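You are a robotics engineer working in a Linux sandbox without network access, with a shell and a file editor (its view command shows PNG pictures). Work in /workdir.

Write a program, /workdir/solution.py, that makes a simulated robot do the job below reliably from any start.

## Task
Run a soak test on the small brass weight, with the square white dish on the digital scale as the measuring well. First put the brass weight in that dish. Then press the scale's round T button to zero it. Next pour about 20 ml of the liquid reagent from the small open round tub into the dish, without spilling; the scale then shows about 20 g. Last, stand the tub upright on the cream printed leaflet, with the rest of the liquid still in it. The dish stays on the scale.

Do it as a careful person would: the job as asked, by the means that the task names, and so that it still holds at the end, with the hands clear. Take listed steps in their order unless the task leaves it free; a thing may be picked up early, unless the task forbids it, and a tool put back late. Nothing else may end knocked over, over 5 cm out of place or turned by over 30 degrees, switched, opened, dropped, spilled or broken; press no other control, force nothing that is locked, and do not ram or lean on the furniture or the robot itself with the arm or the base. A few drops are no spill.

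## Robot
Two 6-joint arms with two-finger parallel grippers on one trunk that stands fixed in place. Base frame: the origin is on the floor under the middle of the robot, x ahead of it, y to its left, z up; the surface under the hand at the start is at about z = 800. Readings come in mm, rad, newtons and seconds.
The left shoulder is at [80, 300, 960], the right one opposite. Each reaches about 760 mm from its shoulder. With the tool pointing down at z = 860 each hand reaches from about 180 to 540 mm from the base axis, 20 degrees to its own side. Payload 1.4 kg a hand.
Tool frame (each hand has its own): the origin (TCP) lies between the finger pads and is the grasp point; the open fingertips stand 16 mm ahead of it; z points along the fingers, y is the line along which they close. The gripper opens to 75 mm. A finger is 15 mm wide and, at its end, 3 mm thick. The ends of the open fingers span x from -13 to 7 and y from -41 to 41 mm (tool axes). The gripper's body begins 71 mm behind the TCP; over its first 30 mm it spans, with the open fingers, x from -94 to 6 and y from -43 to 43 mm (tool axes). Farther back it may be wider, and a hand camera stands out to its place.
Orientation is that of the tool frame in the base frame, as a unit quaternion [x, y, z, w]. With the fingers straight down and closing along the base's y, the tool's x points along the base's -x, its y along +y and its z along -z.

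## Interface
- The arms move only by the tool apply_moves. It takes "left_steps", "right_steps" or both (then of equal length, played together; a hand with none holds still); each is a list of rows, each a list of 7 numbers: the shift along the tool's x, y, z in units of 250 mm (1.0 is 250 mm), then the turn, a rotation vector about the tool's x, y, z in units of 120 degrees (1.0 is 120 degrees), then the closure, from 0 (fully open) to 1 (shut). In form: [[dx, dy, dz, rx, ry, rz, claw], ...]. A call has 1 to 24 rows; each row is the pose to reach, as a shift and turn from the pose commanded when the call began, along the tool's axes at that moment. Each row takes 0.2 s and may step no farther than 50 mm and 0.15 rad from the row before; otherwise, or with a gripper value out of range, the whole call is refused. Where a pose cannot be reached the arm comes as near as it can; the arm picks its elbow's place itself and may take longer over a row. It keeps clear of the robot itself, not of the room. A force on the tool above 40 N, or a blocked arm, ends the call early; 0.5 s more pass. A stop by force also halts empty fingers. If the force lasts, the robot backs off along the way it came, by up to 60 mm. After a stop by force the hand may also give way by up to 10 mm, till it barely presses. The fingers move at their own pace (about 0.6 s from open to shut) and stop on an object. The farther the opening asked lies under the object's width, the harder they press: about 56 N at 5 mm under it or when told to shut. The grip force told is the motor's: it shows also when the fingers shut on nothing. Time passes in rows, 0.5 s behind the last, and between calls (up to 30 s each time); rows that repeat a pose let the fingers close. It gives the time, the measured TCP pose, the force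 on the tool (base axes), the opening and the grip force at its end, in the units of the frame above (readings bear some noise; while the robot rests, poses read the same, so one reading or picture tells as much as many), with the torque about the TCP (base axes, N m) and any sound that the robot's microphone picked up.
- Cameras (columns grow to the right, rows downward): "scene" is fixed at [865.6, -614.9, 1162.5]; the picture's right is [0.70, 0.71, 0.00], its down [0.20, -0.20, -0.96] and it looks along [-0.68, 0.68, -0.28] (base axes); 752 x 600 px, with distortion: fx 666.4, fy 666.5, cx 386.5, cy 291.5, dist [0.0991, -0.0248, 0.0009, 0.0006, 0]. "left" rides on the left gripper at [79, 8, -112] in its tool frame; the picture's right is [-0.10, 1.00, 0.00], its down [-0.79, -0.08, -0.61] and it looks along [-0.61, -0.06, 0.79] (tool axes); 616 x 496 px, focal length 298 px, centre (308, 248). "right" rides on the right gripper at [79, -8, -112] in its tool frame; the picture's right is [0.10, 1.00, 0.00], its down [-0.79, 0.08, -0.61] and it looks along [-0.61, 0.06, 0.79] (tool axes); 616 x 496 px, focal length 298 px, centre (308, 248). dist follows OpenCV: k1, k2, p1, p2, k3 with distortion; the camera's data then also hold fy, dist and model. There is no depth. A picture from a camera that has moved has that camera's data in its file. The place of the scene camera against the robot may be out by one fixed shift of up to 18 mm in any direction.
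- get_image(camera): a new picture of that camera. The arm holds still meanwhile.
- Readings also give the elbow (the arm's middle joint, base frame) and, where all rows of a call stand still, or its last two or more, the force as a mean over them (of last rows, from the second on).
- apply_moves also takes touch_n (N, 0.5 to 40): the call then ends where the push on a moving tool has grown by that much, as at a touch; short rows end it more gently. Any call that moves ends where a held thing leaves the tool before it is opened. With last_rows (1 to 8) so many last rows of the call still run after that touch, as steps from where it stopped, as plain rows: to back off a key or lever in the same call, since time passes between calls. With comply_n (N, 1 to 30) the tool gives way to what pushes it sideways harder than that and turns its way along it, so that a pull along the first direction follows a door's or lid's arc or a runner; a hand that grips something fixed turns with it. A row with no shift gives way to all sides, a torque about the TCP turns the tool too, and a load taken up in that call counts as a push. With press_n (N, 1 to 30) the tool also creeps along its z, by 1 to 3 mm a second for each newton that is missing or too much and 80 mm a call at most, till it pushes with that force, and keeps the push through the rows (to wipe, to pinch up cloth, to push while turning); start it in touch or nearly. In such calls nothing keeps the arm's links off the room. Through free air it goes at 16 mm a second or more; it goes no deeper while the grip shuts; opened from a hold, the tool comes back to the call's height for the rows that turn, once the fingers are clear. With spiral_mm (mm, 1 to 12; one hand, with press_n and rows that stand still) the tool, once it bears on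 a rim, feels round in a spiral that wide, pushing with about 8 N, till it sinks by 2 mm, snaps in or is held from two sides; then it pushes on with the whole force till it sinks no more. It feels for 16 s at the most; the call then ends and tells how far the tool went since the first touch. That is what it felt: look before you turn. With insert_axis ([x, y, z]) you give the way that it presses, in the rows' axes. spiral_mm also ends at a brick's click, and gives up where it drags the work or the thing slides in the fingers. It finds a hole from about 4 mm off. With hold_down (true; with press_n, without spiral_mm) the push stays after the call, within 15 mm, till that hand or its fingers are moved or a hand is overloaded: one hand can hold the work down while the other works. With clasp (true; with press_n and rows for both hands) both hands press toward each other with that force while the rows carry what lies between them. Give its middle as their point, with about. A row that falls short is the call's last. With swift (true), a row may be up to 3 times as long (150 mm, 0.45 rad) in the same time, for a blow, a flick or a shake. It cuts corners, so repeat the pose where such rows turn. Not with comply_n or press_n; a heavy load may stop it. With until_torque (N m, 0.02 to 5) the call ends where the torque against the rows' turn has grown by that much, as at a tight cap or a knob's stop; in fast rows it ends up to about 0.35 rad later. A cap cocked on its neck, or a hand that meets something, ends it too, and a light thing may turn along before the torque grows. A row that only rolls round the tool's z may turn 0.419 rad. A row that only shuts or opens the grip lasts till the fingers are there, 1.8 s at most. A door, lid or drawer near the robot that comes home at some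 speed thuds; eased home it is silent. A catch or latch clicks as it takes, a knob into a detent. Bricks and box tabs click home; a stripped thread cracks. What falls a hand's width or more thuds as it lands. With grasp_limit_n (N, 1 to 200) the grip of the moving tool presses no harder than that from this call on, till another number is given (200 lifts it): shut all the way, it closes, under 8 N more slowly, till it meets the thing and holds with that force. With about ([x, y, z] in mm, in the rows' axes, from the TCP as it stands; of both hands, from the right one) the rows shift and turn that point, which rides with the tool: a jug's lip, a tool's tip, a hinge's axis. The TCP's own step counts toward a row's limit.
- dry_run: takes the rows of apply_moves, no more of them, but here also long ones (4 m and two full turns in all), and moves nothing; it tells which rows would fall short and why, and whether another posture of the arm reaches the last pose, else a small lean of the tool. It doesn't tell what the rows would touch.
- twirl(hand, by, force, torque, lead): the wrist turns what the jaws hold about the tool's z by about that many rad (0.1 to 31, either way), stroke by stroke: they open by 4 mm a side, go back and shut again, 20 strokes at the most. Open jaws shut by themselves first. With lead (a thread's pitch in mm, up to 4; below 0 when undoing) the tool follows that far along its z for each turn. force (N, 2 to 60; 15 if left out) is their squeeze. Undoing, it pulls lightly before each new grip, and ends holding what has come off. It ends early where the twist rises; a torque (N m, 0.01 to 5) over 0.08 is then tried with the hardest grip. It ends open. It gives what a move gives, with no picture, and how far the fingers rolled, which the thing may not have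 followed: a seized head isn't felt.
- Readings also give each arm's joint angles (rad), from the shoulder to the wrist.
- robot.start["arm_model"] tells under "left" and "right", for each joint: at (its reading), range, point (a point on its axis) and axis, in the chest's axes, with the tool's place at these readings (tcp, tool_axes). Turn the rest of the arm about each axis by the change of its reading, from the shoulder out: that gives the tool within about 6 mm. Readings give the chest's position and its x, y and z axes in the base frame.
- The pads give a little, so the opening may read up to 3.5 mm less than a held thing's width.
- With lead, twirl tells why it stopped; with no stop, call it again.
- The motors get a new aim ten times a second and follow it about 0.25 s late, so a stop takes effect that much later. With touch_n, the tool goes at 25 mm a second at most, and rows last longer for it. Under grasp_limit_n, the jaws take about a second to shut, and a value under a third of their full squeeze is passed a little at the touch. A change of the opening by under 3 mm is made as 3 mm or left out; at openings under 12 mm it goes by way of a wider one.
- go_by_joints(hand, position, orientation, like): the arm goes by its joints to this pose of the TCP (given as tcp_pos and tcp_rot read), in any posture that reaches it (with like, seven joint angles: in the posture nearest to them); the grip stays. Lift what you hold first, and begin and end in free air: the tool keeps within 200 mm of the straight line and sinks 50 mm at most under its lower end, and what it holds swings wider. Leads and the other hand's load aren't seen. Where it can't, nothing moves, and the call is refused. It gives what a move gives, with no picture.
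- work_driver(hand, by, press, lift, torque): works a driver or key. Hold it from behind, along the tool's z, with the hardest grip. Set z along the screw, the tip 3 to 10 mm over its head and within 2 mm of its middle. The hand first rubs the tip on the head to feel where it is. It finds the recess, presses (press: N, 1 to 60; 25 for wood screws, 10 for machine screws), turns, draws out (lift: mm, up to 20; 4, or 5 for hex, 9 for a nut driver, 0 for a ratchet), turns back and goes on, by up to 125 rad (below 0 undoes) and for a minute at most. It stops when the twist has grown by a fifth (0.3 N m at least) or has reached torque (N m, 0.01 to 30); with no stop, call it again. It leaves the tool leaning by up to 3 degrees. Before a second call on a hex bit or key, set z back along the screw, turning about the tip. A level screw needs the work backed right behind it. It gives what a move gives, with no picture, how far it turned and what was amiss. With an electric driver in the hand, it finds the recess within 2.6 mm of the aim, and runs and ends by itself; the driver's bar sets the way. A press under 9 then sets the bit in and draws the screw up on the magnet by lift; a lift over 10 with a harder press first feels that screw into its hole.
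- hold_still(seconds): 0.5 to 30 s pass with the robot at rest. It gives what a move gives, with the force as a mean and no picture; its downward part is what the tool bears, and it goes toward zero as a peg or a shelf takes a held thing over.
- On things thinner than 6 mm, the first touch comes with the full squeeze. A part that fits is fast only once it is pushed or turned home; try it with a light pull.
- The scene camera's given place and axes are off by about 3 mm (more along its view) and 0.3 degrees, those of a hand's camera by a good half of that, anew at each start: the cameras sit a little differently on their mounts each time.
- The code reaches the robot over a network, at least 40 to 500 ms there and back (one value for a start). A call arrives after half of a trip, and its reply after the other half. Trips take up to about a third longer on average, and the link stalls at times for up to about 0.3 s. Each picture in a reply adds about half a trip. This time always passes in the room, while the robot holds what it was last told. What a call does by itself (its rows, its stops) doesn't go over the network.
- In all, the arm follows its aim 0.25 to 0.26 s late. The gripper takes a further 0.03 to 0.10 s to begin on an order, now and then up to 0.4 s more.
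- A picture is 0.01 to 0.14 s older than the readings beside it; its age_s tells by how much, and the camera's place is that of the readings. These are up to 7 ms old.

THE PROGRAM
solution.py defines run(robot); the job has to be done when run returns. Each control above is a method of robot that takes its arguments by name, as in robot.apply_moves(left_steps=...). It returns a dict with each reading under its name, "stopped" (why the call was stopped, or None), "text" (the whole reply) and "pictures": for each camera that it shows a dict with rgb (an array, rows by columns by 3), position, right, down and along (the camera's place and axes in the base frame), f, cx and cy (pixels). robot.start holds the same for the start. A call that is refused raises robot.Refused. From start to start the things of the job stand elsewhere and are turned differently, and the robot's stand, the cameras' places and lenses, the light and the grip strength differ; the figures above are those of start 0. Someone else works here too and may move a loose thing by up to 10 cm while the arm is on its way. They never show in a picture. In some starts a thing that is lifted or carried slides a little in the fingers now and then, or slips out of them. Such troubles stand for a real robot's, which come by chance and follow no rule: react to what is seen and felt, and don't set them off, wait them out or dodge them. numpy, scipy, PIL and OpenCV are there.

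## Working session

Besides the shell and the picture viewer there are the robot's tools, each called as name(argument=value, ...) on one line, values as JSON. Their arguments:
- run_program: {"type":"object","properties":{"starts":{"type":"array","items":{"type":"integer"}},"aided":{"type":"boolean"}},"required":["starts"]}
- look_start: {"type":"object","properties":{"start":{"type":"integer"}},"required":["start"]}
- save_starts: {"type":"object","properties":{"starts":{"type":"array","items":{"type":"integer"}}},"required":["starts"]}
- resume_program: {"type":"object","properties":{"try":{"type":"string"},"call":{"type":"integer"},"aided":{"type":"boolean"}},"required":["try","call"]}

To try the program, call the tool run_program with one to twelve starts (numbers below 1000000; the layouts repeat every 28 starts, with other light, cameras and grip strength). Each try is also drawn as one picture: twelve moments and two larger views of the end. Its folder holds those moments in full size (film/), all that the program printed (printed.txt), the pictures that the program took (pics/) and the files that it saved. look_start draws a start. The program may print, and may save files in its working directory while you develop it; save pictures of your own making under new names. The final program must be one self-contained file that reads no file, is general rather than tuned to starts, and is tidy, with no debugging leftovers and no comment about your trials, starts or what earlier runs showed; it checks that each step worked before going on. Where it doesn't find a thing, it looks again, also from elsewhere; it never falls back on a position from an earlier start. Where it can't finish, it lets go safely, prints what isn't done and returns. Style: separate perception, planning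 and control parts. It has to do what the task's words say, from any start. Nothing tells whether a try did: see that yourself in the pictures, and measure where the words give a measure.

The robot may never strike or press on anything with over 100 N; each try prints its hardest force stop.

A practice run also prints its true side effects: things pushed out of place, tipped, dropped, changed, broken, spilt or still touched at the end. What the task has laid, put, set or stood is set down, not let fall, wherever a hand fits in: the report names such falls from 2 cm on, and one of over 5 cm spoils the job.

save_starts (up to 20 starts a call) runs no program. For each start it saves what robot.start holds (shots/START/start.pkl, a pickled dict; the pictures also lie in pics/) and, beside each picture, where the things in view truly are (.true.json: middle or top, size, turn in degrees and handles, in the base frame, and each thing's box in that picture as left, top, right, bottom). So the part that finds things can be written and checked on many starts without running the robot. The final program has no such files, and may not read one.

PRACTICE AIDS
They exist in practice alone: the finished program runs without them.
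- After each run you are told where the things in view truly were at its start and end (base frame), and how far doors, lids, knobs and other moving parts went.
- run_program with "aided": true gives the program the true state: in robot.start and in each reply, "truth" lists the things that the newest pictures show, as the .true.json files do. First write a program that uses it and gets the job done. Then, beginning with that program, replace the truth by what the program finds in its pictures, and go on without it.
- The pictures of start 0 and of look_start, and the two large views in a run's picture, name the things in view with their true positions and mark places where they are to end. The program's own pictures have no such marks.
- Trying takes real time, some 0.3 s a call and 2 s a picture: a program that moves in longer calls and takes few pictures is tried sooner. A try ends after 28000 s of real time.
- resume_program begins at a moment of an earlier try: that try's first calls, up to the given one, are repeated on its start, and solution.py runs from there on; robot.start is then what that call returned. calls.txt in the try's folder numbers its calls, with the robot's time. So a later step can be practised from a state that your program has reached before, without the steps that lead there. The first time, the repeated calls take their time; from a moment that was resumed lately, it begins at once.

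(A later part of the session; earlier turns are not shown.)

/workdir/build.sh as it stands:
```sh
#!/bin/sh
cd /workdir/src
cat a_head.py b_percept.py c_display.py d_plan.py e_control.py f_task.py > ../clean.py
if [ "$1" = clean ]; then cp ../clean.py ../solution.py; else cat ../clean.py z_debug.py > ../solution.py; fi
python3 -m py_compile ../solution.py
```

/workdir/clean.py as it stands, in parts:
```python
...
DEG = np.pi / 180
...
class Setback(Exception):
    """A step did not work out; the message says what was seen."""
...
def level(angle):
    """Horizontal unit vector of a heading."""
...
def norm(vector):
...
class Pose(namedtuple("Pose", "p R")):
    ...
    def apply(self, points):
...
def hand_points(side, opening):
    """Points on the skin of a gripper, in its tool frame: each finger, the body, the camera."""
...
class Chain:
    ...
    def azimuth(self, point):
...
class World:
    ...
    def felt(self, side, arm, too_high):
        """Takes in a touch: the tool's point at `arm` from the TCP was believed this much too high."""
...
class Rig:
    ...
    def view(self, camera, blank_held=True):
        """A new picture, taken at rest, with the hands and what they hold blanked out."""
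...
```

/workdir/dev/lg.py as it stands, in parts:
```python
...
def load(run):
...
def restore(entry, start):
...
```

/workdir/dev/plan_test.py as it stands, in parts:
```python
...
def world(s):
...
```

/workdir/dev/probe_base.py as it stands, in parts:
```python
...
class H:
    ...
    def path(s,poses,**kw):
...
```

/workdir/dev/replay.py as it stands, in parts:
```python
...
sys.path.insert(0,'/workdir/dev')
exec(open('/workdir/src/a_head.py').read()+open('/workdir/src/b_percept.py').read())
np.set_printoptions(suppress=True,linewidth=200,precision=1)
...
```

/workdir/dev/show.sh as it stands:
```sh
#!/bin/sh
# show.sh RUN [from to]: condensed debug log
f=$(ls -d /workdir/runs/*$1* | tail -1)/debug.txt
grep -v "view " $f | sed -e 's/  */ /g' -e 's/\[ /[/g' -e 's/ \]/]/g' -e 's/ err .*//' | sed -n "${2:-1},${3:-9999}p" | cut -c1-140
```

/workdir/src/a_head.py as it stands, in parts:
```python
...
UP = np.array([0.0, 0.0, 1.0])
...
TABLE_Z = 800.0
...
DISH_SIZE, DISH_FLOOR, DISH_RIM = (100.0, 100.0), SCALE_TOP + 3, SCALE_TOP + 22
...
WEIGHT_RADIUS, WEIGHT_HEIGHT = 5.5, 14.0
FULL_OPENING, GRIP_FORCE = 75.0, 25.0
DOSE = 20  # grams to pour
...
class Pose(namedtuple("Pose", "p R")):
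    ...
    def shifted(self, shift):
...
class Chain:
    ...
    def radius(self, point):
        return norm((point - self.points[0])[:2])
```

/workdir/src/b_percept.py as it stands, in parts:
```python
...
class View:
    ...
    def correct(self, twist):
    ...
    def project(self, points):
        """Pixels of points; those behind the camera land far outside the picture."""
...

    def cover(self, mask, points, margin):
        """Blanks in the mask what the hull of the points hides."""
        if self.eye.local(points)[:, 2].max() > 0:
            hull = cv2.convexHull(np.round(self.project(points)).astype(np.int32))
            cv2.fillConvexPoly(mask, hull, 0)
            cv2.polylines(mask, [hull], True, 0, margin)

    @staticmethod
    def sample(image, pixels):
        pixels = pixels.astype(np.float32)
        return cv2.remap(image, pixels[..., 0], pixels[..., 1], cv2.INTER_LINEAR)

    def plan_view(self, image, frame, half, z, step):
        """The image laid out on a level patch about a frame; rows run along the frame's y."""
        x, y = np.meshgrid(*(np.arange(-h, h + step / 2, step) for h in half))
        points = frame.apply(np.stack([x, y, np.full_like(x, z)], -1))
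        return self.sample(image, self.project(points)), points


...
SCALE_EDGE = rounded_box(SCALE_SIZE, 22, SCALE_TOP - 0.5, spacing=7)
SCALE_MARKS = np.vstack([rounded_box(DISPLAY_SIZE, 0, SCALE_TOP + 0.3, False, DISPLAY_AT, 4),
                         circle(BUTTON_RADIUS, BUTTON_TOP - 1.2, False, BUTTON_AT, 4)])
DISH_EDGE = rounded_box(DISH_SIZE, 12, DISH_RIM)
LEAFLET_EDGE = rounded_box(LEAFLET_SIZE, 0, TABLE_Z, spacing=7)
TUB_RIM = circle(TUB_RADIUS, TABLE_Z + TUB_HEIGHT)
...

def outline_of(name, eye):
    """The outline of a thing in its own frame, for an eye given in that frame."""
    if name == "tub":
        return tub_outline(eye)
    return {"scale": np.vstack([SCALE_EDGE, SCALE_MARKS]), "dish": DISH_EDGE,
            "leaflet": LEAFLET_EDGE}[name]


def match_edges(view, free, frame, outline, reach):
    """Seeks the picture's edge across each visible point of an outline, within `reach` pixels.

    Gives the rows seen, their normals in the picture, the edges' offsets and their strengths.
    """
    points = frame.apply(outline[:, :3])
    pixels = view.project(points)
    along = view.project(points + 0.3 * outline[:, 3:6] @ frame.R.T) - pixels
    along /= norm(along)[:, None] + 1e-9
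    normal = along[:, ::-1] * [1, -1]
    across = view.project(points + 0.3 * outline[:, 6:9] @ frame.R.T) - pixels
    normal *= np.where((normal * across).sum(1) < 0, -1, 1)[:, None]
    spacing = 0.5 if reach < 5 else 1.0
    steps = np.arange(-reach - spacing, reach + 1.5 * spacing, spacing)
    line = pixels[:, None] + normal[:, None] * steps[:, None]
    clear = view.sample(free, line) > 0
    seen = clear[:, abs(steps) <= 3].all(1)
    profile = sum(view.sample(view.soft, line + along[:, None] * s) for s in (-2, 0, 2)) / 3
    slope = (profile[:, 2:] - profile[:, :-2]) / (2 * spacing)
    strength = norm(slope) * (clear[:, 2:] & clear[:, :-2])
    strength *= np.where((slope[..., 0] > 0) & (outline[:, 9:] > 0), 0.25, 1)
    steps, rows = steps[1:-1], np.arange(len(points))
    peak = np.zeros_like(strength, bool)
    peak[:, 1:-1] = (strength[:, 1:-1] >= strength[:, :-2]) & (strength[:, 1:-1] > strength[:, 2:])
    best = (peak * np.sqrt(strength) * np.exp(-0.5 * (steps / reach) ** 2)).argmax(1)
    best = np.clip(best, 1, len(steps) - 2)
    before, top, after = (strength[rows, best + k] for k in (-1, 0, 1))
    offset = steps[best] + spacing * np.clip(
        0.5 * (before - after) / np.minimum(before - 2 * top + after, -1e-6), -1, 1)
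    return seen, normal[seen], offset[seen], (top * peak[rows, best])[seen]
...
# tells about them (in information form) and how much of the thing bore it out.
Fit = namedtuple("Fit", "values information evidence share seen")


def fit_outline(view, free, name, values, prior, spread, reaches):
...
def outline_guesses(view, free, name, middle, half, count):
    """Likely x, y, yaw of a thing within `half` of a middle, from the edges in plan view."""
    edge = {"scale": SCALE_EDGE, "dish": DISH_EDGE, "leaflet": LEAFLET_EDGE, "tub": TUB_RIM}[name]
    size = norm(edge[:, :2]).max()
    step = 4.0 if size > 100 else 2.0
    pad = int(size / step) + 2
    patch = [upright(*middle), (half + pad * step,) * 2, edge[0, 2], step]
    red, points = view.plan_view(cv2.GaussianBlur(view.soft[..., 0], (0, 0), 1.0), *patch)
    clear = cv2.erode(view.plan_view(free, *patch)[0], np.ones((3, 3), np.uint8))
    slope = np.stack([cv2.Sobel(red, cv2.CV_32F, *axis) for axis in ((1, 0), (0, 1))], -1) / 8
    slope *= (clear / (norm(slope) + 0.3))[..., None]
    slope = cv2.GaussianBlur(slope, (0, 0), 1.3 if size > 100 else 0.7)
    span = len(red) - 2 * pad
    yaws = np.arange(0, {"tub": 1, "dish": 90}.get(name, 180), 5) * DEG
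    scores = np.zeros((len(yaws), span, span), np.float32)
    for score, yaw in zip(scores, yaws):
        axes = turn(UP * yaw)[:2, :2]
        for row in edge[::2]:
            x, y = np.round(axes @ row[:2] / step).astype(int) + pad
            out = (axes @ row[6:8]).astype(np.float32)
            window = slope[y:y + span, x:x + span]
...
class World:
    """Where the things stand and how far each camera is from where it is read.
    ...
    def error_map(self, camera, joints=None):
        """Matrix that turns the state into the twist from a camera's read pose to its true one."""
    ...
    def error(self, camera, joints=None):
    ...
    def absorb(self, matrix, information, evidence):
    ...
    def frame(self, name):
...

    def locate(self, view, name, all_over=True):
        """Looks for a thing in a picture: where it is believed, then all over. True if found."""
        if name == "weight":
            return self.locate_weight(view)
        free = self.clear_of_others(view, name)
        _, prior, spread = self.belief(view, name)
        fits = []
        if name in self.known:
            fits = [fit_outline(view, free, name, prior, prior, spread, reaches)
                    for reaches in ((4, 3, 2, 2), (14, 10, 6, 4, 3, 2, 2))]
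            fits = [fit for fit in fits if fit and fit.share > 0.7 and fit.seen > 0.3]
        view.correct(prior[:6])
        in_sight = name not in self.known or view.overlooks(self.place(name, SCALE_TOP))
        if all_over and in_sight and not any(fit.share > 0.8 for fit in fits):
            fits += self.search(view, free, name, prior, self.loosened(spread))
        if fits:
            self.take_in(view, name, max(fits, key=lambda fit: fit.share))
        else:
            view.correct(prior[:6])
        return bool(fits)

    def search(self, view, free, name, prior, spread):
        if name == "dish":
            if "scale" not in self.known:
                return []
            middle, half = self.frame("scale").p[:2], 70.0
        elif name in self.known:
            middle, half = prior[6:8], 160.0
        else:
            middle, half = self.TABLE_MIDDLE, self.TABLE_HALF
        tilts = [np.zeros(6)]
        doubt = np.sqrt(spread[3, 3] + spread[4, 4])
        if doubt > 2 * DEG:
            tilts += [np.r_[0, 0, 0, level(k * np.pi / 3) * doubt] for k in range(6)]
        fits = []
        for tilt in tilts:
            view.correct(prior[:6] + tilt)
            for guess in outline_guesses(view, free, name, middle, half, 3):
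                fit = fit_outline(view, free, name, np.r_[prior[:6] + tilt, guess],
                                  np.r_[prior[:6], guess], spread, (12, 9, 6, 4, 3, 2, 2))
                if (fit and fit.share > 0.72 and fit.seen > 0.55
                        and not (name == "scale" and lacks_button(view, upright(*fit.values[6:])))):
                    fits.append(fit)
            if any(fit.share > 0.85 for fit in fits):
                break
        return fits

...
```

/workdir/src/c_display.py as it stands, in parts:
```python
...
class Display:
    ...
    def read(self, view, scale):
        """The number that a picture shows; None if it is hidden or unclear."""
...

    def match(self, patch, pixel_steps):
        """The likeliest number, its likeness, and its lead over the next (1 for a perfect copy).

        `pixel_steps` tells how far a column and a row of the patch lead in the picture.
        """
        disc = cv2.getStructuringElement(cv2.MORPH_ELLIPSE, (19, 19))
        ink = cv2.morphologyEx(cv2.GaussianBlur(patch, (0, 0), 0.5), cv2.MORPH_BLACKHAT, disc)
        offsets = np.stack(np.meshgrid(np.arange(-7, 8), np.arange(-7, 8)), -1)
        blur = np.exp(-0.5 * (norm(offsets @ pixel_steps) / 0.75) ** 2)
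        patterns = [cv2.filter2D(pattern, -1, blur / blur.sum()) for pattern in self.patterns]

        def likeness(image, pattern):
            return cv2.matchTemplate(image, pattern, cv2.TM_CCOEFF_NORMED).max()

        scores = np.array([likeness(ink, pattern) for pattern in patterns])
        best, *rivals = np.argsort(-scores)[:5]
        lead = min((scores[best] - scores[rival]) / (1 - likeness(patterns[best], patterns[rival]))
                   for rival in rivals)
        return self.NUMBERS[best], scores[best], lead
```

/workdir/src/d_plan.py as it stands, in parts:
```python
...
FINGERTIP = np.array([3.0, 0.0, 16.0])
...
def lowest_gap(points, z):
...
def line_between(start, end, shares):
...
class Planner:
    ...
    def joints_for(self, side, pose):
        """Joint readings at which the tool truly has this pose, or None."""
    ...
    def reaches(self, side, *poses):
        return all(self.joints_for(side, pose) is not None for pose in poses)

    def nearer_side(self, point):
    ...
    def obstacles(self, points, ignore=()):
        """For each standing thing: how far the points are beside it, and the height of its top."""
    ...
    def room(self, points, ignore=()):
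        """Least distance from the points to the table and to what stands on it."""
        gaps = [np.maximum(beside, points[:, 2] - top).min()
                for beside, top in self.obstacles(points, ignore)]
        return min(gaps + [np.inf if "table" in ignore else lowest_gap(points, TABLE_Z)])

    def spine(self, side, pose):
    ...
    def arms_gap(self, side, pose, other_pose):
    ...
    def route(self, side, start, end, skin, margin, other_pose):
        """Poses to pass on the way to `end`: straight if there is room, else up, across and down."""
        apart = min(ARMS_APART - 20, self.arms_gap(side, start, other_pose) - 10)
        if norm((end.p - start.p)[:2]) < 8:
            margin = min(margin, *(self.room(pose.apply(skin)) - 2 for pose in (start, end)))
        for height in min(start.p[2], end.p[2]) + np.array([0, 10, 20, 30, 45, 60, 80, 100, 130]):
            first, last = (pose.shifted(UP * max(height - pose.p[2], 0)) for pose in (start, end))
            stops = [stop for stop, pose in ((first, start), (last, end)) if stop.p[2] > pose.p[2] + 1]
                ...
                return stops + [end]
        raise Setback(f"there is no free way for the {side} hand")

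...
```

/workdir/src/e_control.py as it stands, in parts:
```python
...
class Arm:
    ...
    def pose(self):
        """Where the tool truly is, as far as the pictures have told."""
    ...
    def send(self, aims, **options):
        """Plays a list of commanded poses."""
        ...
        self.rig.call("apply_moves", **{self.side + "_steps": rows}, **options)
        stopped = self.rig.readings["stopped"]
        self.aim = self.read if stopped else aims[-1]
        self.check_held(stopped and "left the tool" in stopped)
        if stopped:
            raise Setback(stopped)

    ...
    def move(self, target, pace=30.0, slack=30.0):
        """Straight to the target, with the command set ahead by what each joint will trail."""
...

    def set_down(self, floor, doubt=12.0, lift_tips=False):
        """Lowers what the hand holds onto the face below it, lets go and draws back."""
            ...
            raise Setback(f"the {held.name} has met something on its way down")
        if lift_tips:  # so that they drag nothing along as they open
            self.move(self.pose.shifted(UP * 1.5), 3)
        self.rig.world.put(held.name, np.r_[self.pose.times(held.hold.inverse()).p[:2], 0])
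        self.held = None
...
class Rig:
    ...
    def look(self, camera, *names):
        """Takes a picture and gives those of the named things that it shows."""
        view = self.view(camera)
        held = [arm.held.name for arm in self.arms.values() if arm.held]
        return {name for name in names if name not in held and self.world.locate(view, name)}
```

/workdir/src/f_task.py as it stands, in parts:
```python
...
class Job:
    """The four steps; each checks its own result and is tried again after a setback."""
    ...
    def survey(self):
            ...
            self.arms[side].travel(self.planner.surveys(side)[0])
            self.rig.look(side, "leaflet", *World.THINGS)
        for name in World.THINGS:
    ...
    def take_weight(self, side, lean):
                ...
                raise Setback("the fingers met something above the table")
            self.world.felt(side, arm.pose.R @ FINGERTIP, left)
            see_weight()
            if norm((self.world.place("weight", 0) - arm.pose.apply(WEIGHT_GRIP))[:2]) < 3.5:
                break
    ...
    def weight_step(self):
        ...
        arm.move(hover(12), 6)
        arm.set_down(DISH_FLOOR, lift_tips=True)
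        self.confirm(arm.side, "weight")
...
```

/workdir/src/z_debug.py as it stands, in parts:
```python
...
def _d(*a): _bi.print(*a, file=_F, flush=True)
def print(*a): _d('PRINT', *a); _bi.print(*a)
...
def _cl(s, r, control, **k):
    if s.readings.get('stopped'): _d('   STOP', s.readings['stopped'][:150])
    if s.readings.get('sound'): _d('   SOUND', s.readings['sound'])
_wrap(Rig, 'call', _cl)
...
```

```bash
cd /workdir; python3 - <<'E'
p='src/c_display.py'; s=open(p).read()
old=s[s.index("        disc = cv2.getStructuringElement"):s.index("        offsets = np.stack")]
s=s.replace(old,"        ink = self.ink(patch)\n")
s=s.replace("    def match(self, patch, pixel_steps):",'''    @staticmethod
    def ink(patch):
        """How much darker than its surroundings each place is, with glare and shade evened out."""
        patch = cv2.GaussianBlur(patch, (0, 0), 0.5)
        windows = (cv2.getStructuringElement(cv2.MORPH_ELLIPSE, (19, 19)), np.ones((1, 31), np.uint8))
        ink = np.maximum(*(cv2.morphologyEx(patch, cv2.MORPH_BLACKHAT, window) for window in windows))
        darkest = cv2.GaussianBlur(cv2.dilate(ink, np.ones((17, 17), np.uint8)), (0, 0), 3)
        return ink / np.maximum(darkest, 0.5 * ink.max() + 1e-3)

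    def match(self, patch, pixel_steps):''')
open(p,'w').write(s)

p='src/b_percept.py'; s=open(p).read()
# shared helpers
s=s.replace('''def outline_of(name, eye):''','''EDGES = {"scale": SCALE_EDGE, "dish": DISH_EDGE, "leaflet": LEAFLET_EDGE, "tub": TUB_RIM}


def outline_of(name, eye):''')
s=s.replace('''    return {"scale": np.vstack([SCALE_EDGE, SCALE_MARKS]), "dish": DISH_EDGE,
            "leaflet": LEAFLET_EDGE}[name]
''','''    return np.vstack([SCALE_EDGE, SCALE_MARKS]) if name == "scale" else EDGES[name]


def projected(view, frame, outline):
    """An outline's pixels, with the ways along it and across it in the picture."""
    points = frame.apply(outline[:, :3])
    pixels = view.project(points)
    along = view.project(points + 0.3 * outline[:, 3:6] @ frame.R.T) - pixels
    along /= norm(along)[:, None] + 1e-9
    normal = along[:, ::-1] * [1, -1]
    across = view.project(points + 0.3 * outline[:, 6:9] @ frame.R.T) - pixels
    return pixels, along, normal * np.where((normal * across).sum(1) < 0, -1, 1)[:, None]


def slopes(image, free, blur):
    """The way in which an image brightens at each place, of about unit length along its edges."""
    slope = np.stack([cv2.Sobel(image, cv2.CV_32F, *axis) for axis in ((1, 0), (0, 1))], -1) / 8
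    slope *= (cv2.erode(free, np.ones((3, 3), np.uint8)) / (norm(slope) + 0.3))[..., None]
    return cv2.GaussianBlur(slope, (0, 0), blur)
''')
old=s[s.index('''    points = frame.apply(outline[:, :3])
    pixels = view.project(points)
    along = view.project(points + 0.3 * outline[:, 3:6] @ frame.R.T) - pixels
    along /= norm(along)[:, None] + 1e-9
    normal = along[:, ::-1] * [1, -1]
    across = view.project(points + 0.3 * outline[:, 6:9] @ frame.R.T) - pixels
    normal *='''):s.index("    spacing = 0.5 if reach")]
s=s.replace(old,"    pixels, along, normal = projected(view, frame, outline)\n")
s=s.replace("steps[1:-1], np.arange(len(points))","steps[1:-1], np.arange(len(pixels))")
s=s.replace('''    edge = {"scale": SCALE_EDGE, "dish": DISH_EDGE, "leaflet": LEAFLET_EDGE, "tub": TUB_RIM}[name]
''','''    edge = EDGES[name]
''')
old=s[s.index("    clear = cv2.erode(view.plan_view(free"):s.index("    span = len(red)")]
s=s.replace(old,"    slope = slopes(red, view.plan_view(free, *patch)[0], 1.3 if size > 100 else 0.7)\n")
s=s.replace('''    def locate(self, view, name, all_over=True):''','''    def align(self, view):
        """Narrows a wide doubt about a camera, by laying all known outlines on its picture at once."""
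        matrix = self.error_map(view.camera)
        prior, spread = matrix @ self.mean, matrix @ self.cov @ matrix.T
        names = [name for name in EDGES if name in self.known]
        if np.trace(spread[3:, 3:]) < (1.5 * DEG) ** 2 or not names:
            return
        view.correct(prior)
        points = np.vstack([self.frame(name).apply(EDGES[name][::2, :3]) for name in names])
        normals = np.vstack([projected(view, self.frame(name), EDGES[name][::2])[2] for name in names])
        variances, axes = np.linalg.eigh(spread[3:, 3:])
        counts = np.ceil(3.5 * np.sqrt(variances) / DEG)
        turns = np.array(list(itertools.product(*(np.arange(-n, n + 1) for n in counts)))) @ axes.T * DEG
        twists = turns @ np.linalg.solve(spread[3:, 3:], spread[3:])
        pivot = view.pivot.p + prior[:3]
        moved = (points - pivot - twists[:, None, :3]) @ Rotation.from_rotvec(turns).as_matrix() + pivot
        field = slopes(view.soft[..., 0], view.free, 3.0)
        scores = -(view.sample(field, view.project(moved)) * normals).sum((1, 2))
        self.last = (scores.max(), twists[scores.argmax()], len(scores), np.trace(spread[3:, 3:]) ** .5 / DEG)
        if scores.max() > 8:
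            information = np.diag([0, 0, 0, 1, 1, 1]) / (1.0 * DEG) ** 2
            self.absorb(matrix, information, information @ (prior + twists[scores.argmax()]))

    def locate(self, view, name, all_over=True):''')
open(p,'w').write(s)
E
./build.sh; cat > dev/align_test.py <<'E'
from lg import *
import time, os
for run in sorted(glob.glob('/workdir/runs/01[1-4]*')):
    log,start=load(run); n=0
    for i,e in enumerate(log[:14]):
        if e[0]!='view' or e[1]=='scene': continue
        w,v,rd=restore(e,start); w.last=None; t=time.time(); w.align(v)
        if w.last is None: continue
        t=time.time()-t; e0=w.error(v.camera); out=[]
        ti=w.take_in
        def tk(view,name,fit): out.append('%s %.2f/%.2f'%(name,fit.share,fit.seen)); ti(view,name,fit)
        w.take_in=tk
        for nm in ('scale','dish','leaflet','tub'): w.locate(v,nm)
        print(os.path.basename(run),i,v.camera,'doubt %.1f score %.1f n %d t %.1f'%(w.last[3],w.last[0],w.last[2],t),w.last[1][3:]/S.DEG,'then',(w.error(v.camera)-e0)[3:]/S.DEG,' '.join(out))
E
cd dev; python3 align_test.py
```

```text
011_start129 1 right doubt 4.9 score 45.4 n 9775 t 0.9 [-3.21  1.07 -1.26] then [ 0.24  0.87 -0.61] scale 0.99/0.91 dish 1.00/1.00 leaflet 1.00/0.69 tub 0.73/1.00
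011_start129 2 left doubt 4.9 score 54.4 n 9775 t 0.6 [-3.2  -0.1   1.94] then [-0.37 -0.67  1.06] scale 0.88/0.58 dish 0.90/1.00 leaflet 1.00/1.00 tub 0.76/1.00
011_start132 1 right doubt 4.9 score 37.2 n 9775 t 1.0 [-1.04  0.76  1.83] then [-0.65  0.68  0.4 ] scale 0.97/0.85 dish 1.00/1.00 leaflet 1.00/0.84
011_start132 2 left doubt 4.9 score 48.1 n 9775 t 0.7 [-0.79 -0.77 -1.33] then [-0.56 -0.27  0.66] scale 1.00/0.64 dish 1.00/1.00 leaflet 1.00/1.00 tub 0.99/0.53
012_start118 1 right doubt 4.9 score 40.7 n 9775 t 0.8 [-0.82  0.79 -1.31] then [ 0.43  0.64 -0.05] scale 0.89/1.00 dish 1.00/1.00 leaflet 0.90/0.71
012_start118 2 left doubt 4.9 score 50.1 n 9775 t 0.7 [-1.55 -0.64  0.45] then [-0.11 -0.59  0.59] scale 0.97/0.73 dish 1.00/1.00 leaflet 1.00/0.91 tub 0.76/1.00
012_start129 1 right doubt 4.9 score 45.5 n 9775 t 0.8 [-3.23  1.05 -1.21] then [ 0.25  0.86 -0.65] scale 0.99/0.91 dish 1.00/1.00 leaflet 0.99/0.69 tub 0.73/1.00
012_start129 2 left doubt 4.9 score 55.0 n 9775 t 0.6 [-3.2  -0.21  1.92] then [-0.39 -0.69  1.08] scale 0.88/0.58 dish 0.91/1.00 leaflet 1.00/1.00 tub 0.75/1.00
012_start132 1 right doubt 4.9 score 37.9 n 9775 t 0.7 [-1.04  0.71  1.85] then [-0.73  0.73  0.37] scale 0.99/0.84 dish 1.00/1.00 leaflet 1.00/0.84
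012_start132 2 left doubt 4.9 score 43.8 n 9775 t 0.7 [-1.14 -0.68 -0.49] then [-0.23 -0.37  0.03] scale 0.99/0.65 dish 1.00/1.00 leaflet 1.00/1.00 tub 0.98/0.57
012_start150 1 right doubt 4.9 score 46.9 n 9775 t 0.6 [-0.38  1.99 -3.15] then [0.19 1.71 0.65] scale 0.97/0.88 dish 0.91/1.00 leaflet 1.00/0.85 tub 0.76/1.00
012_start150 2 left doubt 4.9 score 48.9 n 9775 t 0.6 [-1.44 -2.69 -1.3 ] then [ 0.24 -1.06  1.01] scale 0.93/0.74 dish 0.99/1.00 leaflet 1.00/1.00 tub 0.89/1.00
013_start200 1 right doubt 4.9 score 38.7 n 9775 t 0.6 [-2.41 -0.59  3.29] then [-0.33  0.24 -0.48] scale 0.96/0.85 dish 1.00/0.85 leaflet 1.00/0.41 tub 0.87/1.00
013_start200 2 left doubt 4.9 score 42.3 n 9775 t 0.7 [1.   3.89 3.15] then [-0.52  1.48  0.44] scale 0.99/0.74 dish 1.00/0.78 leaflet 1.00/0.79 tub 0.90/1.00
013_start201 1 right doubt 4.9 score 49.1 n 9775 t 0.7 [-1.5   1.45 -2.77] then [-0.64  0.44  0.91] scale 0.99/0.91 dish 1.00/1.00 leaflet 1.00/0.78 tub 0.89/1.00
013_start201 2 left doubt 4.9 score 55.8 n 9775 t 0.6 [ 0.12 -1.   -0.99] then [ 0.43 -0.13  0.47] scale 0.96/0.78 dish 1.00/1.00 leaflet 1.00/1.00 tub 0.88/1.00
013_start202 1 right doubt 4.9 score 21.6 n 9775 t 0.3 [-1.76 -0.56 -0.77] then [ 0.64  1.72 -0.76] scale 0.90/1.00 dish 1.00/1.00 leaflet 1.00/0.66 tub 0.81/1.00
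013_start202 2 left doubt 4.9 score 48.3 n 9775 t 0.9 [-1.55 -0.61  0.47] then [ 0.19 -0.47  0.22] scale 0.96/0.71 dish 1.00/0.94 leaflet 1.00/0.91 tub 0.85/1.00
013_start203 1 right doubt 4.9 score 31.6 n 9775 t 0.5 [ 1.23 -3.68  2.44] then [-1.   -1.87  0.16] scale 0.90/1.00 dish 1.00/1.00 leaflet 1.00/0.91 tub 0.72/1.00
013_start203 2 left doubt 4.9 score 53.0 n 9775 t 0.7 [-2.13 -2.51  0.4 ] then [ 0.68 -0.36  0.37] scale 0.92/0.71 dish 0.95/1.00 leaflet 0.99/1.00
013_start204 1 right doubt 4.9 score 30.9 n 9775 t 1.0 [-3.71  3.04  1.  ] then [-0.1   1.49  1.34] scale 0.87/0.85 dish 1.00/0.89 leaflet 1.00/0.44 tub 0.99/0.92
013_start204 2 left doubt 4.9 score 23.4 n 9775 t 0.6 [ 0.   -2.12 -4.06] then [ 0.09  0.99 -0.36] scale 0.98/0.82 dish 0.96/0.91 tub 1.00/0.34
013_start204 3 right doubt 2.5 score 11.4 n 665 t 0.1 [-1.08 -0.74 -4.03] then [0. 0. 0.] 
013_start204 4 right doubt 2.6 score 11.5 n 665 t 0.1 [ 0.82  3.93 -4.99] then [-0.07 -0.49  1.22] dish 0.76/1.00
013_start205 1 right doubt 4.9 score 34.5 n 9775 t 0.9 [-1.84  2.55 -0.32] then [-1.18  0.46  0.6 ] scale 0.96/0.87 dish 1.00/0.93 leaflet 1.00/0.49 tub 0.95/0.68
013_start205 2 left doubt 4.9 score 18.5 n 9775 t 0.7 [ 2.9  -4.87 -4.89] then [-3.41  0.25  1.78] scale 0.99/0.72 dish 0.94/1.00 leaflet 0.97/1.00
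013_start206 1 right doubt 4.9 score 33.1 n 9775 t 0.8 [ 0.16  2.11 -1.88] then [-0.31  1.3  -0.35] scale 0.99/0.90 dish 1.00/1.00 leaflet 1.00/0.84 tub 0.90/1.00
013_start206 2 left doubt 4.9 score 53.2 n 9775 t 0.8 [-1.34 -2.66 -1.47] then [ 0.09 -1.25  1.21] scale 0.83/0.70 dish 0.96/1.00 leaflet 1.00/1.00 tub 0.82/1.00
013_start207 1 right doubt 4.9 score 46.5 n 9775 t 1.0 [ 0.67 -0.91 -0.84] then [-0.71 -0.16  0.16] scale 1.00/0.91 dish 1.00/1.00 leaflet 1.00/0.83 tub 0.94/1.00
013_start207 2 left doubt 4.9 score 58.1 n 9775 t 0.6 [ 1.55  0.61 -0.48] then [ 1.06  0.27 -0.57] scale 0.88/0.78 dish 0.96/1.00 leaflet 1.00/1.00
014_start201 1 right doubt 4.9 score 48.3 n 9775 t 0.6 [-1.56  1.5  -2.7 ] then [-0.59  0.44  0.89] scale 0.99/0.91 dish 1.00/1.00 leaflet 1.00/0.78 tub 0.86/1.00
014_start201 2 left doubt 4.9 score 55.8 n 9775 t 0.7 [ 0.12 -1.   -0.99] then [ 0.45 -0.13  0.48] scale 0.97/0.78 dish 1.00/1.00 leaflet 1.00/1.00 tub 0.86/1.00
```

```bash
cd /workdir; python3 - <<'E'
import re,glob,numpy as np,collections
R=collections.defaultdict(list)
for f in glob.glob('runs/01[23]*/debug.txt'):
    if '204' in f or '205' in f: continue
    for l in open(f):
        m=re.match(r'\s+saw (\w+) (\w+) ([\d.]+)/([\d.]+)',l)
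        if m and m[2]!='weight': R[m[2],'scene' if m[1]=='scene' else 'hand'].append(float(m[3]))
for k,v in sorted(R.items()): print(k,len(v),np.percentile(v,[0,2,5,10,25,50]).round(2))
E
sed -n 60,140p runs/013_start200/debug.txt | grep -v "view " | sed -e 's/  */ /g' -e 's/ err .*//' | cut -c1-130 | head -5; dev/show.sh 013_start200 28 62
```

```text
('dish', 'hand') 121 [0.73 0.76 0.8  0.84 0.92 0.99]
('dish', 'scene') 9 [0.82 0.84 0.88 0.94 0.99 1.  ]
('leaflet', 'hand') 126 [0.85 0.93 0.95 0.96 0.98 1.  ]
('leaflet', 'scene') 12 [0.99 0.99 0.99 0.99 1.   1.  ]
('scale', 'hand') 218 [0.71 0.74 0.79 0.83 0.86 0.9 ]
('scale', 'scene') 198 [0.74 0.8  0.83 0.84 0.88 0.93]
('tub', 'hand') 91 [0.73 0.76 0.76 0.8  0.86 0.91]
('tub', 'scene') 10 [0.77 0.78 0.81 0.84 0.92 0.94]
56.2 move right [523.1 -17.5 925. ] left [-1.6 2.3 -3.5] [-0.1 0.6 -0.1] w 23.5 q3 1.03 F [-12.0, -7.6, -3.1]
 saw right scale 0.92/0.61 [543.8 -3.8]
 saw right dish 0.95/1.00 [556.6 -0.1]
 saw right leaflet 1.00/0.74 [683.6 235.7]
 saw right weight 1.00/1.00 [549.1 -5.2]
 saw right dish 0.96/0.65 [563.7 -3.8]
 saw right leaflet 1.00/0.63 [683.6 235.6]
 saw right weight 1.00/1.00 [442.2 -246.7]
 weight hand right 35.0
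27.3 move right [434.6 -247.7 859.5] left [1.2 1. 2.4] [-0.1 -0.8 0.] w 40.0 q3 2.20 F [1.2, 1.8, 1.8]
 saw right weight 1.00/1.00 [442.4 -246.9]
28.6 move right [434.8 -247.9 828.5] left [-0. 0.1 -2.6] [0.1 0.5 0.1] w 40.0 q3 2.26 F [0.1, -0.1, 1.1]
 saw right weight 1.00/1.00 [442.3 -246.7]
29.8 move right [434.7 -247.7 824.5] left [-0.7 -0.4 0.3] [0.1 0.3 -0.2] w 40.0 q3 2.26 F [0.9, -0.7, 1.5]
31.9 move right [435.4 -247.3 807.4] left [-0.5 0. -9.4] [-0. 0.2 0.] w 39.8 q3 2.27 F [-4.0, -2.1, 12.4]
 lower [8.7 8.] left 1.4 [-0.3, -0.6, 5.8]
 saw right weight 1.00/1.00 [441.8 -246.3]
 grip 9.5 31.7
38.5 move right [437.5 -246.8 838.8] left [1.1 0.1 2.6] [0.2 -1. 0.] w 9.5 q3 2.23 F [0.3, -0.3, -2.8]
40.1 move right [436.4 -246.9 866.2] left [-0.8 0.2 0.5] [0. -0.1 -0.] w 9.5 q3 2.17 F [-0.4, -0.3, -3.2]
44.7 move right [549.8 -11.8 871.3] left [-0.7 1.6 -2.9] [-0.4 0.4 0.5] w 9.5 q3 1.15 F [-6.6, -3.3, -1.0]
 saw right scale 0.93/0.62 [543.8 -3.7]
 saw right dish 0.81/0.85 [563.8 -3.6]
47.1 move right [550.2 -11.6 847.3] left [-0.8 -1. -1.7] [0.2 0.2 -0.] w 9.5 q3 1.17 F [2.7, 0.9, 0.9]
49.5 move right [551. -10.6 827.8] left [-3.1 -2.4 -10.8] [-0.6 1. 0.] w 9.5 q3 1.19 F [-3.9, -2.5, 4.2]
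 lower [11.2] left 0.8 [-6.8, -3.8, 1.4]
51.7 move right [553.7 -8.5 840.7] left [0.6 0.5 1.4] [0.2 -0.3 -0.1] w 9.5 q3 1.19 F [-6.3, -3.5, 1.2]
54.9 move right [530. -22.7 875.4] left [1.7 0.2 7.5] [0.6 -1.2 -0.2] w 23.5 q3 1.31 F [5.6, 2.2, -0.7]
56.2 move right [523.1 -17.5 925.] left [-1.6 2.3 -3.5] [-0.1 0.6 -0.1] w 23.5 q3 1.03 F [-12.0, -7.6, -3.1]
 saw right scale 0.92/0.61 [543.8 -3.8]
 saw right dish 0.95/1.00 [556.6 -0.1]
 saw right leaflet 1.00/0.74 [683.6 235.7]
 saw right weight 1.00/1.00 [549.1 -5.2]
60.0 move right [461.7 -44.8 981.5] left [0.8 -0.9 3.5] [0.2 -0.3 -0.1] w 0.0 q3 1.31 F [8.2, 4.3, 2.1]
 saw right scale 0.92/0.81 [543.7 -3.9]
 saw right dish 1.00/1.00 [556.5 -0.2]
 saw right leaflet 1.00/0.72 [683.5 235.6]
 saw right tub 0.98/0.40 [346.3 110.9]
63.0 move right [594.3 -92.3 881.4] left [1.1 -1.8 -5.1] [-0.2 0.4 0.1] w 0.0 q3 0.78 F [-8.0, -3.4, -1.3]
 saw right scale 0.80/0.51 [544.1 -4.7]
```

```bash
cd /workdir; python3 - <<'E'
p='src/b_percept.py'; s=open(p).read()
s=s.replace("        self.last = (scores.max(), twists[scores.argmax()], len(scores), np.trace(spread[3:, 3:]) ** .5 / DEG)\n","")
s=s.replace("if scores.max() > 8:","if scores.max() > 15:")
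s=s.replace("fits = [fit for fit in fits if fit and fit.share > 0.7 and fit.seen > 0.3]","fits = [fit for fit in fits if fit and fit.share > LEAST_SHARE[name] and fit.seen > 0.3]")
s=s.replace("if (fit and fit.share > 0.72 and fit.seen > 0.55","if (fit and fit.share > LEAST_SHARE[name] + 0.02 and fit.seen > 0.55")
s=s.replace('''Fit = namedtuple("Fit", "values information evidence share seen")
''','''Fit = namedtuple("Fit", "values information evidence share seen")
LEAST_SHARE = {"scale": 0.7, "dish": 0.72, "leaflet": 0.84, "tub": 0.7}
''')
open(p,'w').write(s)
p='src/e_control.py'; s=open(p).read()
s=s.replace('''        view = self.view(camera)
        held =''','''        view = self.view(camera)
        self.world.align(view)
        held =''')
open(p,'w').write(s)
p='src/f_task.py'; s=open(p).read()
s=s.replace('self.rig.look(side, "leaflet", *World.THINGS)','self.rig.look(side, *World.THINGS)')
open(p,'w').write(s)
p='src/z_debug.py'; s=open(p).read()
s=s.replace("""    if s.readings.get('sound'):""","""    odd = [l for l in s.readings['text'].split('\\n') if not l.startswith(('left_', 'right_', 'clock', 'left joints allow', 'right joints allow'))]
    if odd: _d('   TEXT', ' | '.join(odd)[:400])
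    if s.readings.get('sound'):""")
open(p,'w').write(s)
E
./build.sh; cat >> solution.py <<'E'
def run(robot):
    job = Job(robot); job.survey()
    try: job.weight_step()
    except Setback as e: print(e, {k: v for k, v in job.rig.readings.items() if k != 'pictures'})
E
```

```text
(no output)
```

run_program(starts=[201])

```text
start 201: the program ran to its end; ended at 27 s after 14 calls; force stops 0; side effects: none; picture: runs/016_start201/film.png
truly, at the start (base frame, mm): brass ballast weight middle [271.0, -328.0, 807.0], turned 39.0 degrees; parts dish middle [520.0, -150.0, 829.0], turned 0.0 degrees; kitchen scale tare button middle [555.0, -236.0, 819.0], slid to -0.0 (shut 0.0, open 2.0); ballast tub middle [419.0, 114.0, 829.0], turned -8.0 degrees; instruction leaflet middle [640.0, 90.0, 800.0], its own corners [[528.0, 154.0, 800.0], [543.0, 4.0, 800.0], [752.0, 26.0, 800.0], [737.0, 176.0, 800.0]], 100% lying open; kitchen scale middle [500.0, -150.0, 809.0], turned 0.0 degrees; toothed track middle [610.0, -465.0, 802.0], slid to -0.0 (shut -130.0, open 140.0); tail lead middle [734.0, -446.0, 804.0]; sponge middle [740.0, 560.0, 876.0]; sticky tab middle [827.0, 222.0, 801.0], turned 8.0 degrees
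truly, at the end (base frame, mm): brass ballast weight middle [271.0, -328.0, 807.0], turned 39.0 degrees; parts dish middle [520.0, -150.0, 829.0], turned 0.0 degrees; kitchen scale tare button middle [555.0, -236.0, 819.0], slid to -0.0 (shut 0.0, open 2.0); ballast tub middle [419.0, 114.0, 829.0], turned -8.0 degrees; instruction leaflet middle [640.0, 90.0, 800.0], its own corners [[528.0, 154.0, 800.0], [543.0, 4.0, 800.0], [752.0, 26.0, 800.0], [737.0, 176.0, 800.0]], 100% lying open; kitchen scale middle [500.0, -150.0, 809.0], turned 0.0 degrees; pod motor middle [614.0, -464.0, 823.0], turned 0.0 degrees; toothed track middle [610.0, -465.0, 802.0], slid to -0.0 (shut -130.0, open 140.0)
truly, parts that move: kitchen scale tare button slides from 0 (shut) to 2 (open) mm: -0 at the start, -0 to -0 on the way, -0 at the end; toothed track slides from -130 (shut) to 140 (open) mm: -0 at the start, -0 to -0 on the way, -0 at the end; tail left key slides from 0 (shut) to 2 (open) mm: -0 at the start, -0 to -0 on the way, -0 at the end; tail right key slides from 0 (shut) to 2 (open) mm: -0 at the start, -0 to -0 on the way, -0 at the end
the right hand has not got where it was sent {'stopped': None, 'text': "clock: 27.1\nleft_tcp_pos: [304.4, 345.4, 1046.1]\nleft_tcp_rot: [-0.091, 0.992, 0.004, 0.093]\nleft_force: [-0.2, -0.6, -0.5]\nleft_ft_torque: [0.0, -0.01, 0.03]\nleft_width: 75.0\nleft_finger_force: 0.1\nleft_joint angles: [-0.19, -0.061, 0.0, 1.602, 1.414, 1.56, -0.005]\nleft_elbow: [64.2, 301.2, 1224.2]\nright_tcp_pos: [258.0, -314.6, 923.7]\nright_tcp_rot: [0.054, 0.977, 0.003, 0.207]\nright_force: [-0.5, 0.5, 1.7]\nright_ft_torque: [-0.02, 0.07, -0.04]\nright_width: 40.0\nright_finger_force: 0.1\nright_joint angles: [-0.098, -0.511, 0.0, 2.438, 0.798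, 1.548, 0.019]\nright_elbow: [-49.0, -289.1, 1190.2]\nright hand out of reach, approached as far as the arm can: row 1 (row 1: the arm would meet the robot's body; short by 5.0 mm and 0.017 rad)\nright joints allow a turn about the tool's z of: [2.269, -2.269]\nchest position: [0.2, -0.2, 960.0]\nchest axes: [[1.0, 0.0, 0.0], [0.0, 1.0, 0.0], [0.0, 0.0, 1.0]]", 'clock': 27.1, 'left_tcp_pos': [304.4, 345.4, 1046.1], 'left_tcp_rot': [-0.091, 0.992, 0.004, 0.093], 'left_force': [-0.2, -0.6, -0.5], 'left_ft_torque': [0.0, -0.01, 0.03], 'left_width': 75.0, 'left_finger_force': 0.1, 'left_joint angles': [-0.19, -0.061, 0.0, 1.602, 1.414, 1.56, -0.005], 'left_elbow': [64.2, 301.2, 1224.2], 'right_tcp_pos': [258.0, -314.6, 923.7], 'right_tcp_rot': [0.054, 0.977, 0.003, 0.207], 'right_force': [-0.5, 0.5, 1.7], 'right_ft_torque': [-0.02, 0.07, -0.04], 'right_width': 40.0, 'right_finger_force': 0.1, 'right_joint angles': [-0.098, -0.511, 0.0, 2.438, 0.798, 1.548, 0.019], 'right_elbow': [-49.0, -289.1, 1190.2], 'right hand out of reach, approached as far as the arm can': "row 1 (row 1: the arm would meet the robot's body; short by 5.0 mm and 0.017 rad)", "right joints allow a turn about the tool's z of": [2.269, -2.269], 'chest position': [0.2, -0.2, 960.0], 'chest axes': [[1.0, 0.0, 0.0], [0.0, 1.0, 0.0], [0.0, 0.0, 1.0]]}
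```

```bash
cd /workdir; python3 - <<'E'
p='src/a_head.py'; s=open(p).read()
s=s.replace('''FULL_OPENING, GRIP_FORCE''','''DECK_FRONT, DECK_TOP, SHOULDER_RADIUS = 175.0, 855.0, 85.0  # the robot's own body
FULL_OPENING, GRIP_FORCE''')
open(p,'w').write(s)

p='src/d_plan.py'; s=open(p).read()
s=s.replace('''        """Least distance from the points to the table and to what stands on it."""
        gaps = [np.maximum(beside, points[:, 2] - top).min()
                for beside, top in self.obstacles(points, ignore)]
        return min(gaps + [np.inf if "table" in ignore else lowest_gap(points, TABLE_Z)])
''','''        """Least distance from the points to the table, to what stands on it and to the robot."""
        blocks = [*self.obstacles(points, ignore), (points[:, 0] - DECK_FRONT, DECK_TOP)]
        gaps = [np.maximum(beside, points[:, 2] - top).min() for beside, top in blocks]
        gaps += [chain.radius(points).min() - SHOULDER_RADIUS for chain in self.chains.values()]
        return min(gaps + [np.inf if "table" in ignore else lowest_gap(points, TABLE_Z)])
''')
open(p,'w').write(s)
p='src/a_head.py'; s=open(p).read()
s=s.replace('''        return norm((point - self.points[0])[:2])''','''        return norm((point - self.points[0])[..., :2])''')
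open(p,'w').write(s)

p='src/e_control.py'; s=open(p).read()
s=s.replace('''        stopped = self.rig.readings["stopped"]
''','''        stopped = self.rig.readings["stopped"]
        if not stopped and "out of reach" in self.rig.readings["text"]:
            stopped = f"the {self.side} arm does not reach that far"
''')
s=s.replace('''    def set_down(self, floor, doubt=12.0, lift_tips=False):''','''    def set_down(self, floor, doubt=12.0):''')
s=s.replace('''        if lift_tips:  # so that they drag nothing along as they open
            self.move(self.pose.shifted(UP * 1.5), 3)
''','')
open(p,'w').write(s)

p='src/f_task.py'; s=open(p).read()
s=s.replace("arm.set_down(DISH_FLOOR, lift_tips=True)","arm.set_down(DISH_FLOOR)")
s=s.replace('''            self.world.felt(side, arm.pose.R @ FINGERTIP, left)
''','''            self.world.felt(side, arm.pose.R @ FINGERTIP, left)
            arm.move(arm.pose.shifted(UP * 3), 3)  # so that the tips will not scrape the dish
''')
open(p,'w').write(s)
E
./build.sh; cat dev/plan_test.py; cat dev/lay.py | head -30
```

```text
import sys,pickle,time
sys.path.insert(0,'/workdir/dev'); from lay import truth
exec(open('/workdir/clean.py').read())
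np.set_printoptions(suppress=True,linewidth=200,precision=0)
def world(s):
    st=pickle.load(open(f'/workdir/shots/{s}/start.pkl','rb')); T=truth(s); W=World({x:Chain(st,x) for x in SIDES}); P=Planner(W)
    d=T['parts dish']['centre']; W.put('dish',(d[0],d[1],0)); W.put('scale',(d[0]-20,d[1],0)); W.put('leaflet',(d[0]+120,d[1]+240,.1))
    W.put('tub',(*T['ballast tub']['centre'][:2],0)); W.put('weight',(*T['brass ballast weight']['centre'][:2],0))
    return W,P,d
if __name__=='__main__':
  for s in range(28):
    W,P,d=world(s); t=time.time()
    try:
        side,lean=P.weight_hand(); b=P.button_press('right'); ts,hold=P.tub_hand(True); pour=P.pour(ts,hold)
        others=[P.pour_pose(ts,pour,hold,a) for a in (0,.6,1.2)]
        V=list(P.display_viewpoints(other_side(ts),others))
        gap=min(P.arms_gap(ts,p,P.rest(other_side(ts))) for p in others+[P.tub_stance(ts,W.place('tub',TABLE_Z),hold).times(hold)])
        lipz=[P.pour_pose(ts,pour,hold,a*DEG).apply(hold.local(level(pour.aside)*33.5+UP*57))[2] for a in (0,45,60,75)]
        print(s,d[:2],side,round(lean/DEG),'button',round(np.arccos(-b.R[2,2])/DEG),ts,round(np.arccos(-hold.R[2,2])/DEG),'pour',pour.spot[:2]-d[:2],round(pour.swing/DEG),round(pour.aside/DEG),np.array(lipz),'leaf',P.leaflet_stance(ts,hold).p[:2]-W.place('leaflet',0)[:2],len(V),P.display_in_sight(np.array(pickle.load(open(f'/workdir/shots/{s}/start.pkl','rb'))['pictures']['scene']['position']),ts,others),'gap %.0f'%gap,'%.1fs'%(time.time()-t))
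    except Setback as e: print(s,e)
  print([P.reaches(x,p) for x in SIDES for p in P.surveys(x)+[P.rest(x)]], P.arms_gap('right',P.surveys('right')[0],P.surveys('left')[0]))
import json,pickle,numpy as np
def truth(s):
    T={}
    for c in ['left','right','scene']:
        for t in json.load(open(f'/workdir/shots/{s}/pics/000_{c}.true.json'))['things']: T[t['name']]=t
    return T
```

```bash
cd /workdir; python3 - <<'E'
p='src/d_plan.py'; s=open(p).read()
s=s.replace('''        """Least distance from the points to the table, to what stands on it and to the robot."""
        blocks = [*self.obstacles(points, ignore), (points[:, 0] - DECK_FRONT, DECK_TOP)]
        gaps = [np.maximum(beside, points[:, 2] - top).min() for beside, top in blocks]
        gaps += [chain.radius(points).min() - SHOULDER_RADIUS for chain in self.chains.values()]
        return min(gaps + [np.inf if "table" in ignore else lowest_gap(points, TABLE_Z)])
''','''        """Least distance from the points to the table and to what stands on it."""
        gaps = [np.maximum(beside, points[:, 2] - top).min()
                for beside, top in self.obstacles(points, ignore)]
        return min(gaps + [np.inf if "table" in ignore else lowest_gap(points, TABLE_Z)])

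    def body_gap(self, side, pose):
        """Least distance from a hand to the robot's deck and to its own shoulder."""
        points = pose.apply(np.vstack(hand_points(side, FULL_OPENING)))
        deck = np.maximum(points[:, 0] - DECK_FRONT, points[:, 2] - DECK_TOP)
        return min(deck.min(), self.chains[side].radius(points).min() - SHOULDER_RADIUS)
''')
s=s.replace('''        return all(self.joints_for(side, pose) is not None for pose in poses)
''','''        return all(self.body_gap(side, pose) > 12 and self.joints_for(side, pose) is not None
                   for pose in poses)
''')
old=s[s.index("        for height in min(start.p[2], end.p[2])"):s.index('        raise Setback(f"there is no free way')]
s=s.replace(old,'''        heights = min(start.p[2], end.p[2]) + np.array([0, 10, 20, 30, 45, 60, 80, 100, 130])
        for outward, height in itertools.product((0, 40), heights):
            first, last = (pose.shifted(UP * max(height - pose.p[2], 0)) for pose in (start, end))
            middle = line_between(first, last, [0.5])[0]
            middle = middle.shifted(level(self.chains[side].azimuth(middle.p)) * outward)
            stops = [stop for stop, needed in ((first, height > start.p[2] + 1), (middle, outward),
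                                               (last, height > end.p[2] + 1)) if needed]
            way = [pose for ends in ((first, middle), (middle, last))
                   for pose in line_between(*ends, np.linspace(0, 1, 10))]
            if (all(self.room(pose.apply(skin)) >= margin and self.body_gap(side, pose) > 0
                    and self.arms_gap(side, pose, other_pose) >= apart for pose in way)
                    and self.reaches(side, *stops)):
                return stops + [end]
''')
open(p,'w').write(s)
E
./build.sh; cd dev; python3 plan_test.py
```

```text
0 [470.0, -150.0] right 15 button 15 left 55 pour [-1.  8.] -15 -62 [925. 892. 879. 869.] leaf [0. 0.] 9 True gap 192 1.1s
1 [570.0, -150.0] right 20 button 25 left 55 pour [-9. 14.] -30 -62 [925. 892. 879. 869.] leaf [0. 0.] 11 True gap 249 1.9s
2 [470.0, -100.0] right 15 button 15 left 55 pour [-1.  8.] -15 -62 [925. 892. 879. 869.] leaf [0. 0.] 9 False gap 233 1.3s
3 [520.0, -150.0] right 15 button 15 left 55 pour [-1.  8.] -15 -62 [925. 892. 879. 869.] leaf [0. 0.] 10 True gap 203 1.4s
4 [570.0, 0.0] right 35 button 30 left 55 pour [-3.  7.] -15 -62 [925. 892. 879. 869.] leaf [0. 0.] 8 True gap 319 0.9s
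5 [520.0, -150.0] right 15 button 15 left 55 pour [-1.  8.] -15 -62 [925. 892. 879. 869.] leaf [0. 0.] 10 True gap 203 0.5s
6 [570.0, -150.0] right 20 button 25 left 55 pour [-9. 14.] -30 -62 [925. 892. 879. 869.] leaf [0. 0.] 11 True gap 249 0.8s
7 [520.0, -150.0] right 15 button 15 left 55 pour [-1.  8.] -15 -62 [925. 892. 879. 869.] leaf [0. 0.] 10 True gap 203 0.7s
8 [520.0, -50.0] right 20 button 20 left 55 pour [-2.  8.] -15 -62 [925. 892. 879. 869.] leaf [0. 0.] 10 False gap 280 0.7s
9 [520.0, -50.0] right 20 button 20 left 55 pour [-2.  8.] -15 -62 [925. 892. 879. 869.] leaf [0. 0.] 10 True gap 280 1.0s
10 [470.0, -200.0] right 15 button 15 left 55 pour [-0.  8.] -15 -62 [925. 892. 879. 869.] leaf [0. 0.] 9 True gap 152 0.9s
11 [520.0, -150.0] right 15 button 15 left 55 pour [-1.  8.] -15 -62 [925. 892. 879. 869.] leaf [0. 0.] 10 True gap 203 1.1s
12 [570.0, -150.0] right 20 button 25 left 55 pour [-9. 14.] -30 -62 [925. 892. 879. 869.] leaf [0. 0.] 11 True gap 250 2.0s
13 [470.0, -200.0] right 15 button 15 left 55 pour [-0.  8.] -15 -62 [925. 892. 879. 869.] leaf [0. 0.] 9 True gap 153 1.6s
14 [520.0, -150.0] right 15 button 15 left 55 pour [-1.  8.] -15 -62 [925. 892. 879. 869.] leaf [0. 0.] 10 True gap 204 1.4s
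15 [520.0, -200.0] right 15 button 15 left 55 pour [-7. 15.] -30 -62 [925. 892. 879. 869.] leaf [0. 0.] 11 True gap 196 1.5s
16 [520.0, -150.0] right 15 button 15 left 55 pour [-1.  8.] -15 -62 [925. 892. 879. 869.] leaf [0. 0.] 10 True gap 203 1.1s
17 [570.0, -200.0] right 20 button 25 left 55 pour [-16.  22.] -15 -78 [925. 892. 879. 873.] leaf [0. 0.] 12 True gap 219 3.3s
18 [520.0, -150.0] right 15 button 15 left 55 pour [-1.  8.] -15 -62 [925. 892. 879. 869.] leaf [0. 0.] 10 False gap 203 1.2s
19 [520.0, -100.0] right 15 button 15 left 55 pour [-1.  8.] -15 -62 [925. 892. 879. 869.] leaf [0. 0.] 10 True gap 241 0.5s
20 [470.0, -200.0] right 15 button 15 left 55 pour [-0.  8.] -15 -62 [925. 892. 879. 869.] leaf [0. 0.] 9 True gap 152 1.0s
21 [520.0, -150.0] right 15 button 15 left 55 pour [-1.  8.] -15 -62 [925. 892. 879. 869.] leaf [0. 0.] 10 True gap 203 1.3s
22 [520.0, -200.0] right 15 button 15 left 55 pour [-7. 15.] -30 -62 [925. 892. 879. 869.] leaf [0. 0.] 11 True gap 196 1.6s
23 [520.0, -150.0] right 15 button 15 left 55 pour [-1.  8.] -15 -62 [925. 892. 879. 869.] leaf [0. 0.] 10 True gap 203 0.6s
24 [520.0, -150.0] right 15 button 15 left 55 pour [-1.  8.] -15 -62 [925. 892. 879. 869.] leaf [0. 0.] 10 True gap 203 0.6s
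25 [520.0, -150.0] right 15 button 15 left 55 pour [-1.  8.] -15 -62 [925. 892. 879. 869.] leaf [0. 0.] 10 True gap 203 0.6s
26 [520.0, -150.0] right 15 button 15 left 55 pour [-1.  8.] -15 -62 [925. 892. 879. 869.] leaf [0. 0.] 10 True gap 203 1.0s
27 [520.0, -50.0] right 20 button 20 left 55 pour [-2.  8.] -15 -62 [925. 892. 879. 869.] leaf [0. 0.] 10 False gap 280 1.4s
[True, True, True, True, True, True, True, True, True, True, True, True, True, True] 416.2646336867079
```

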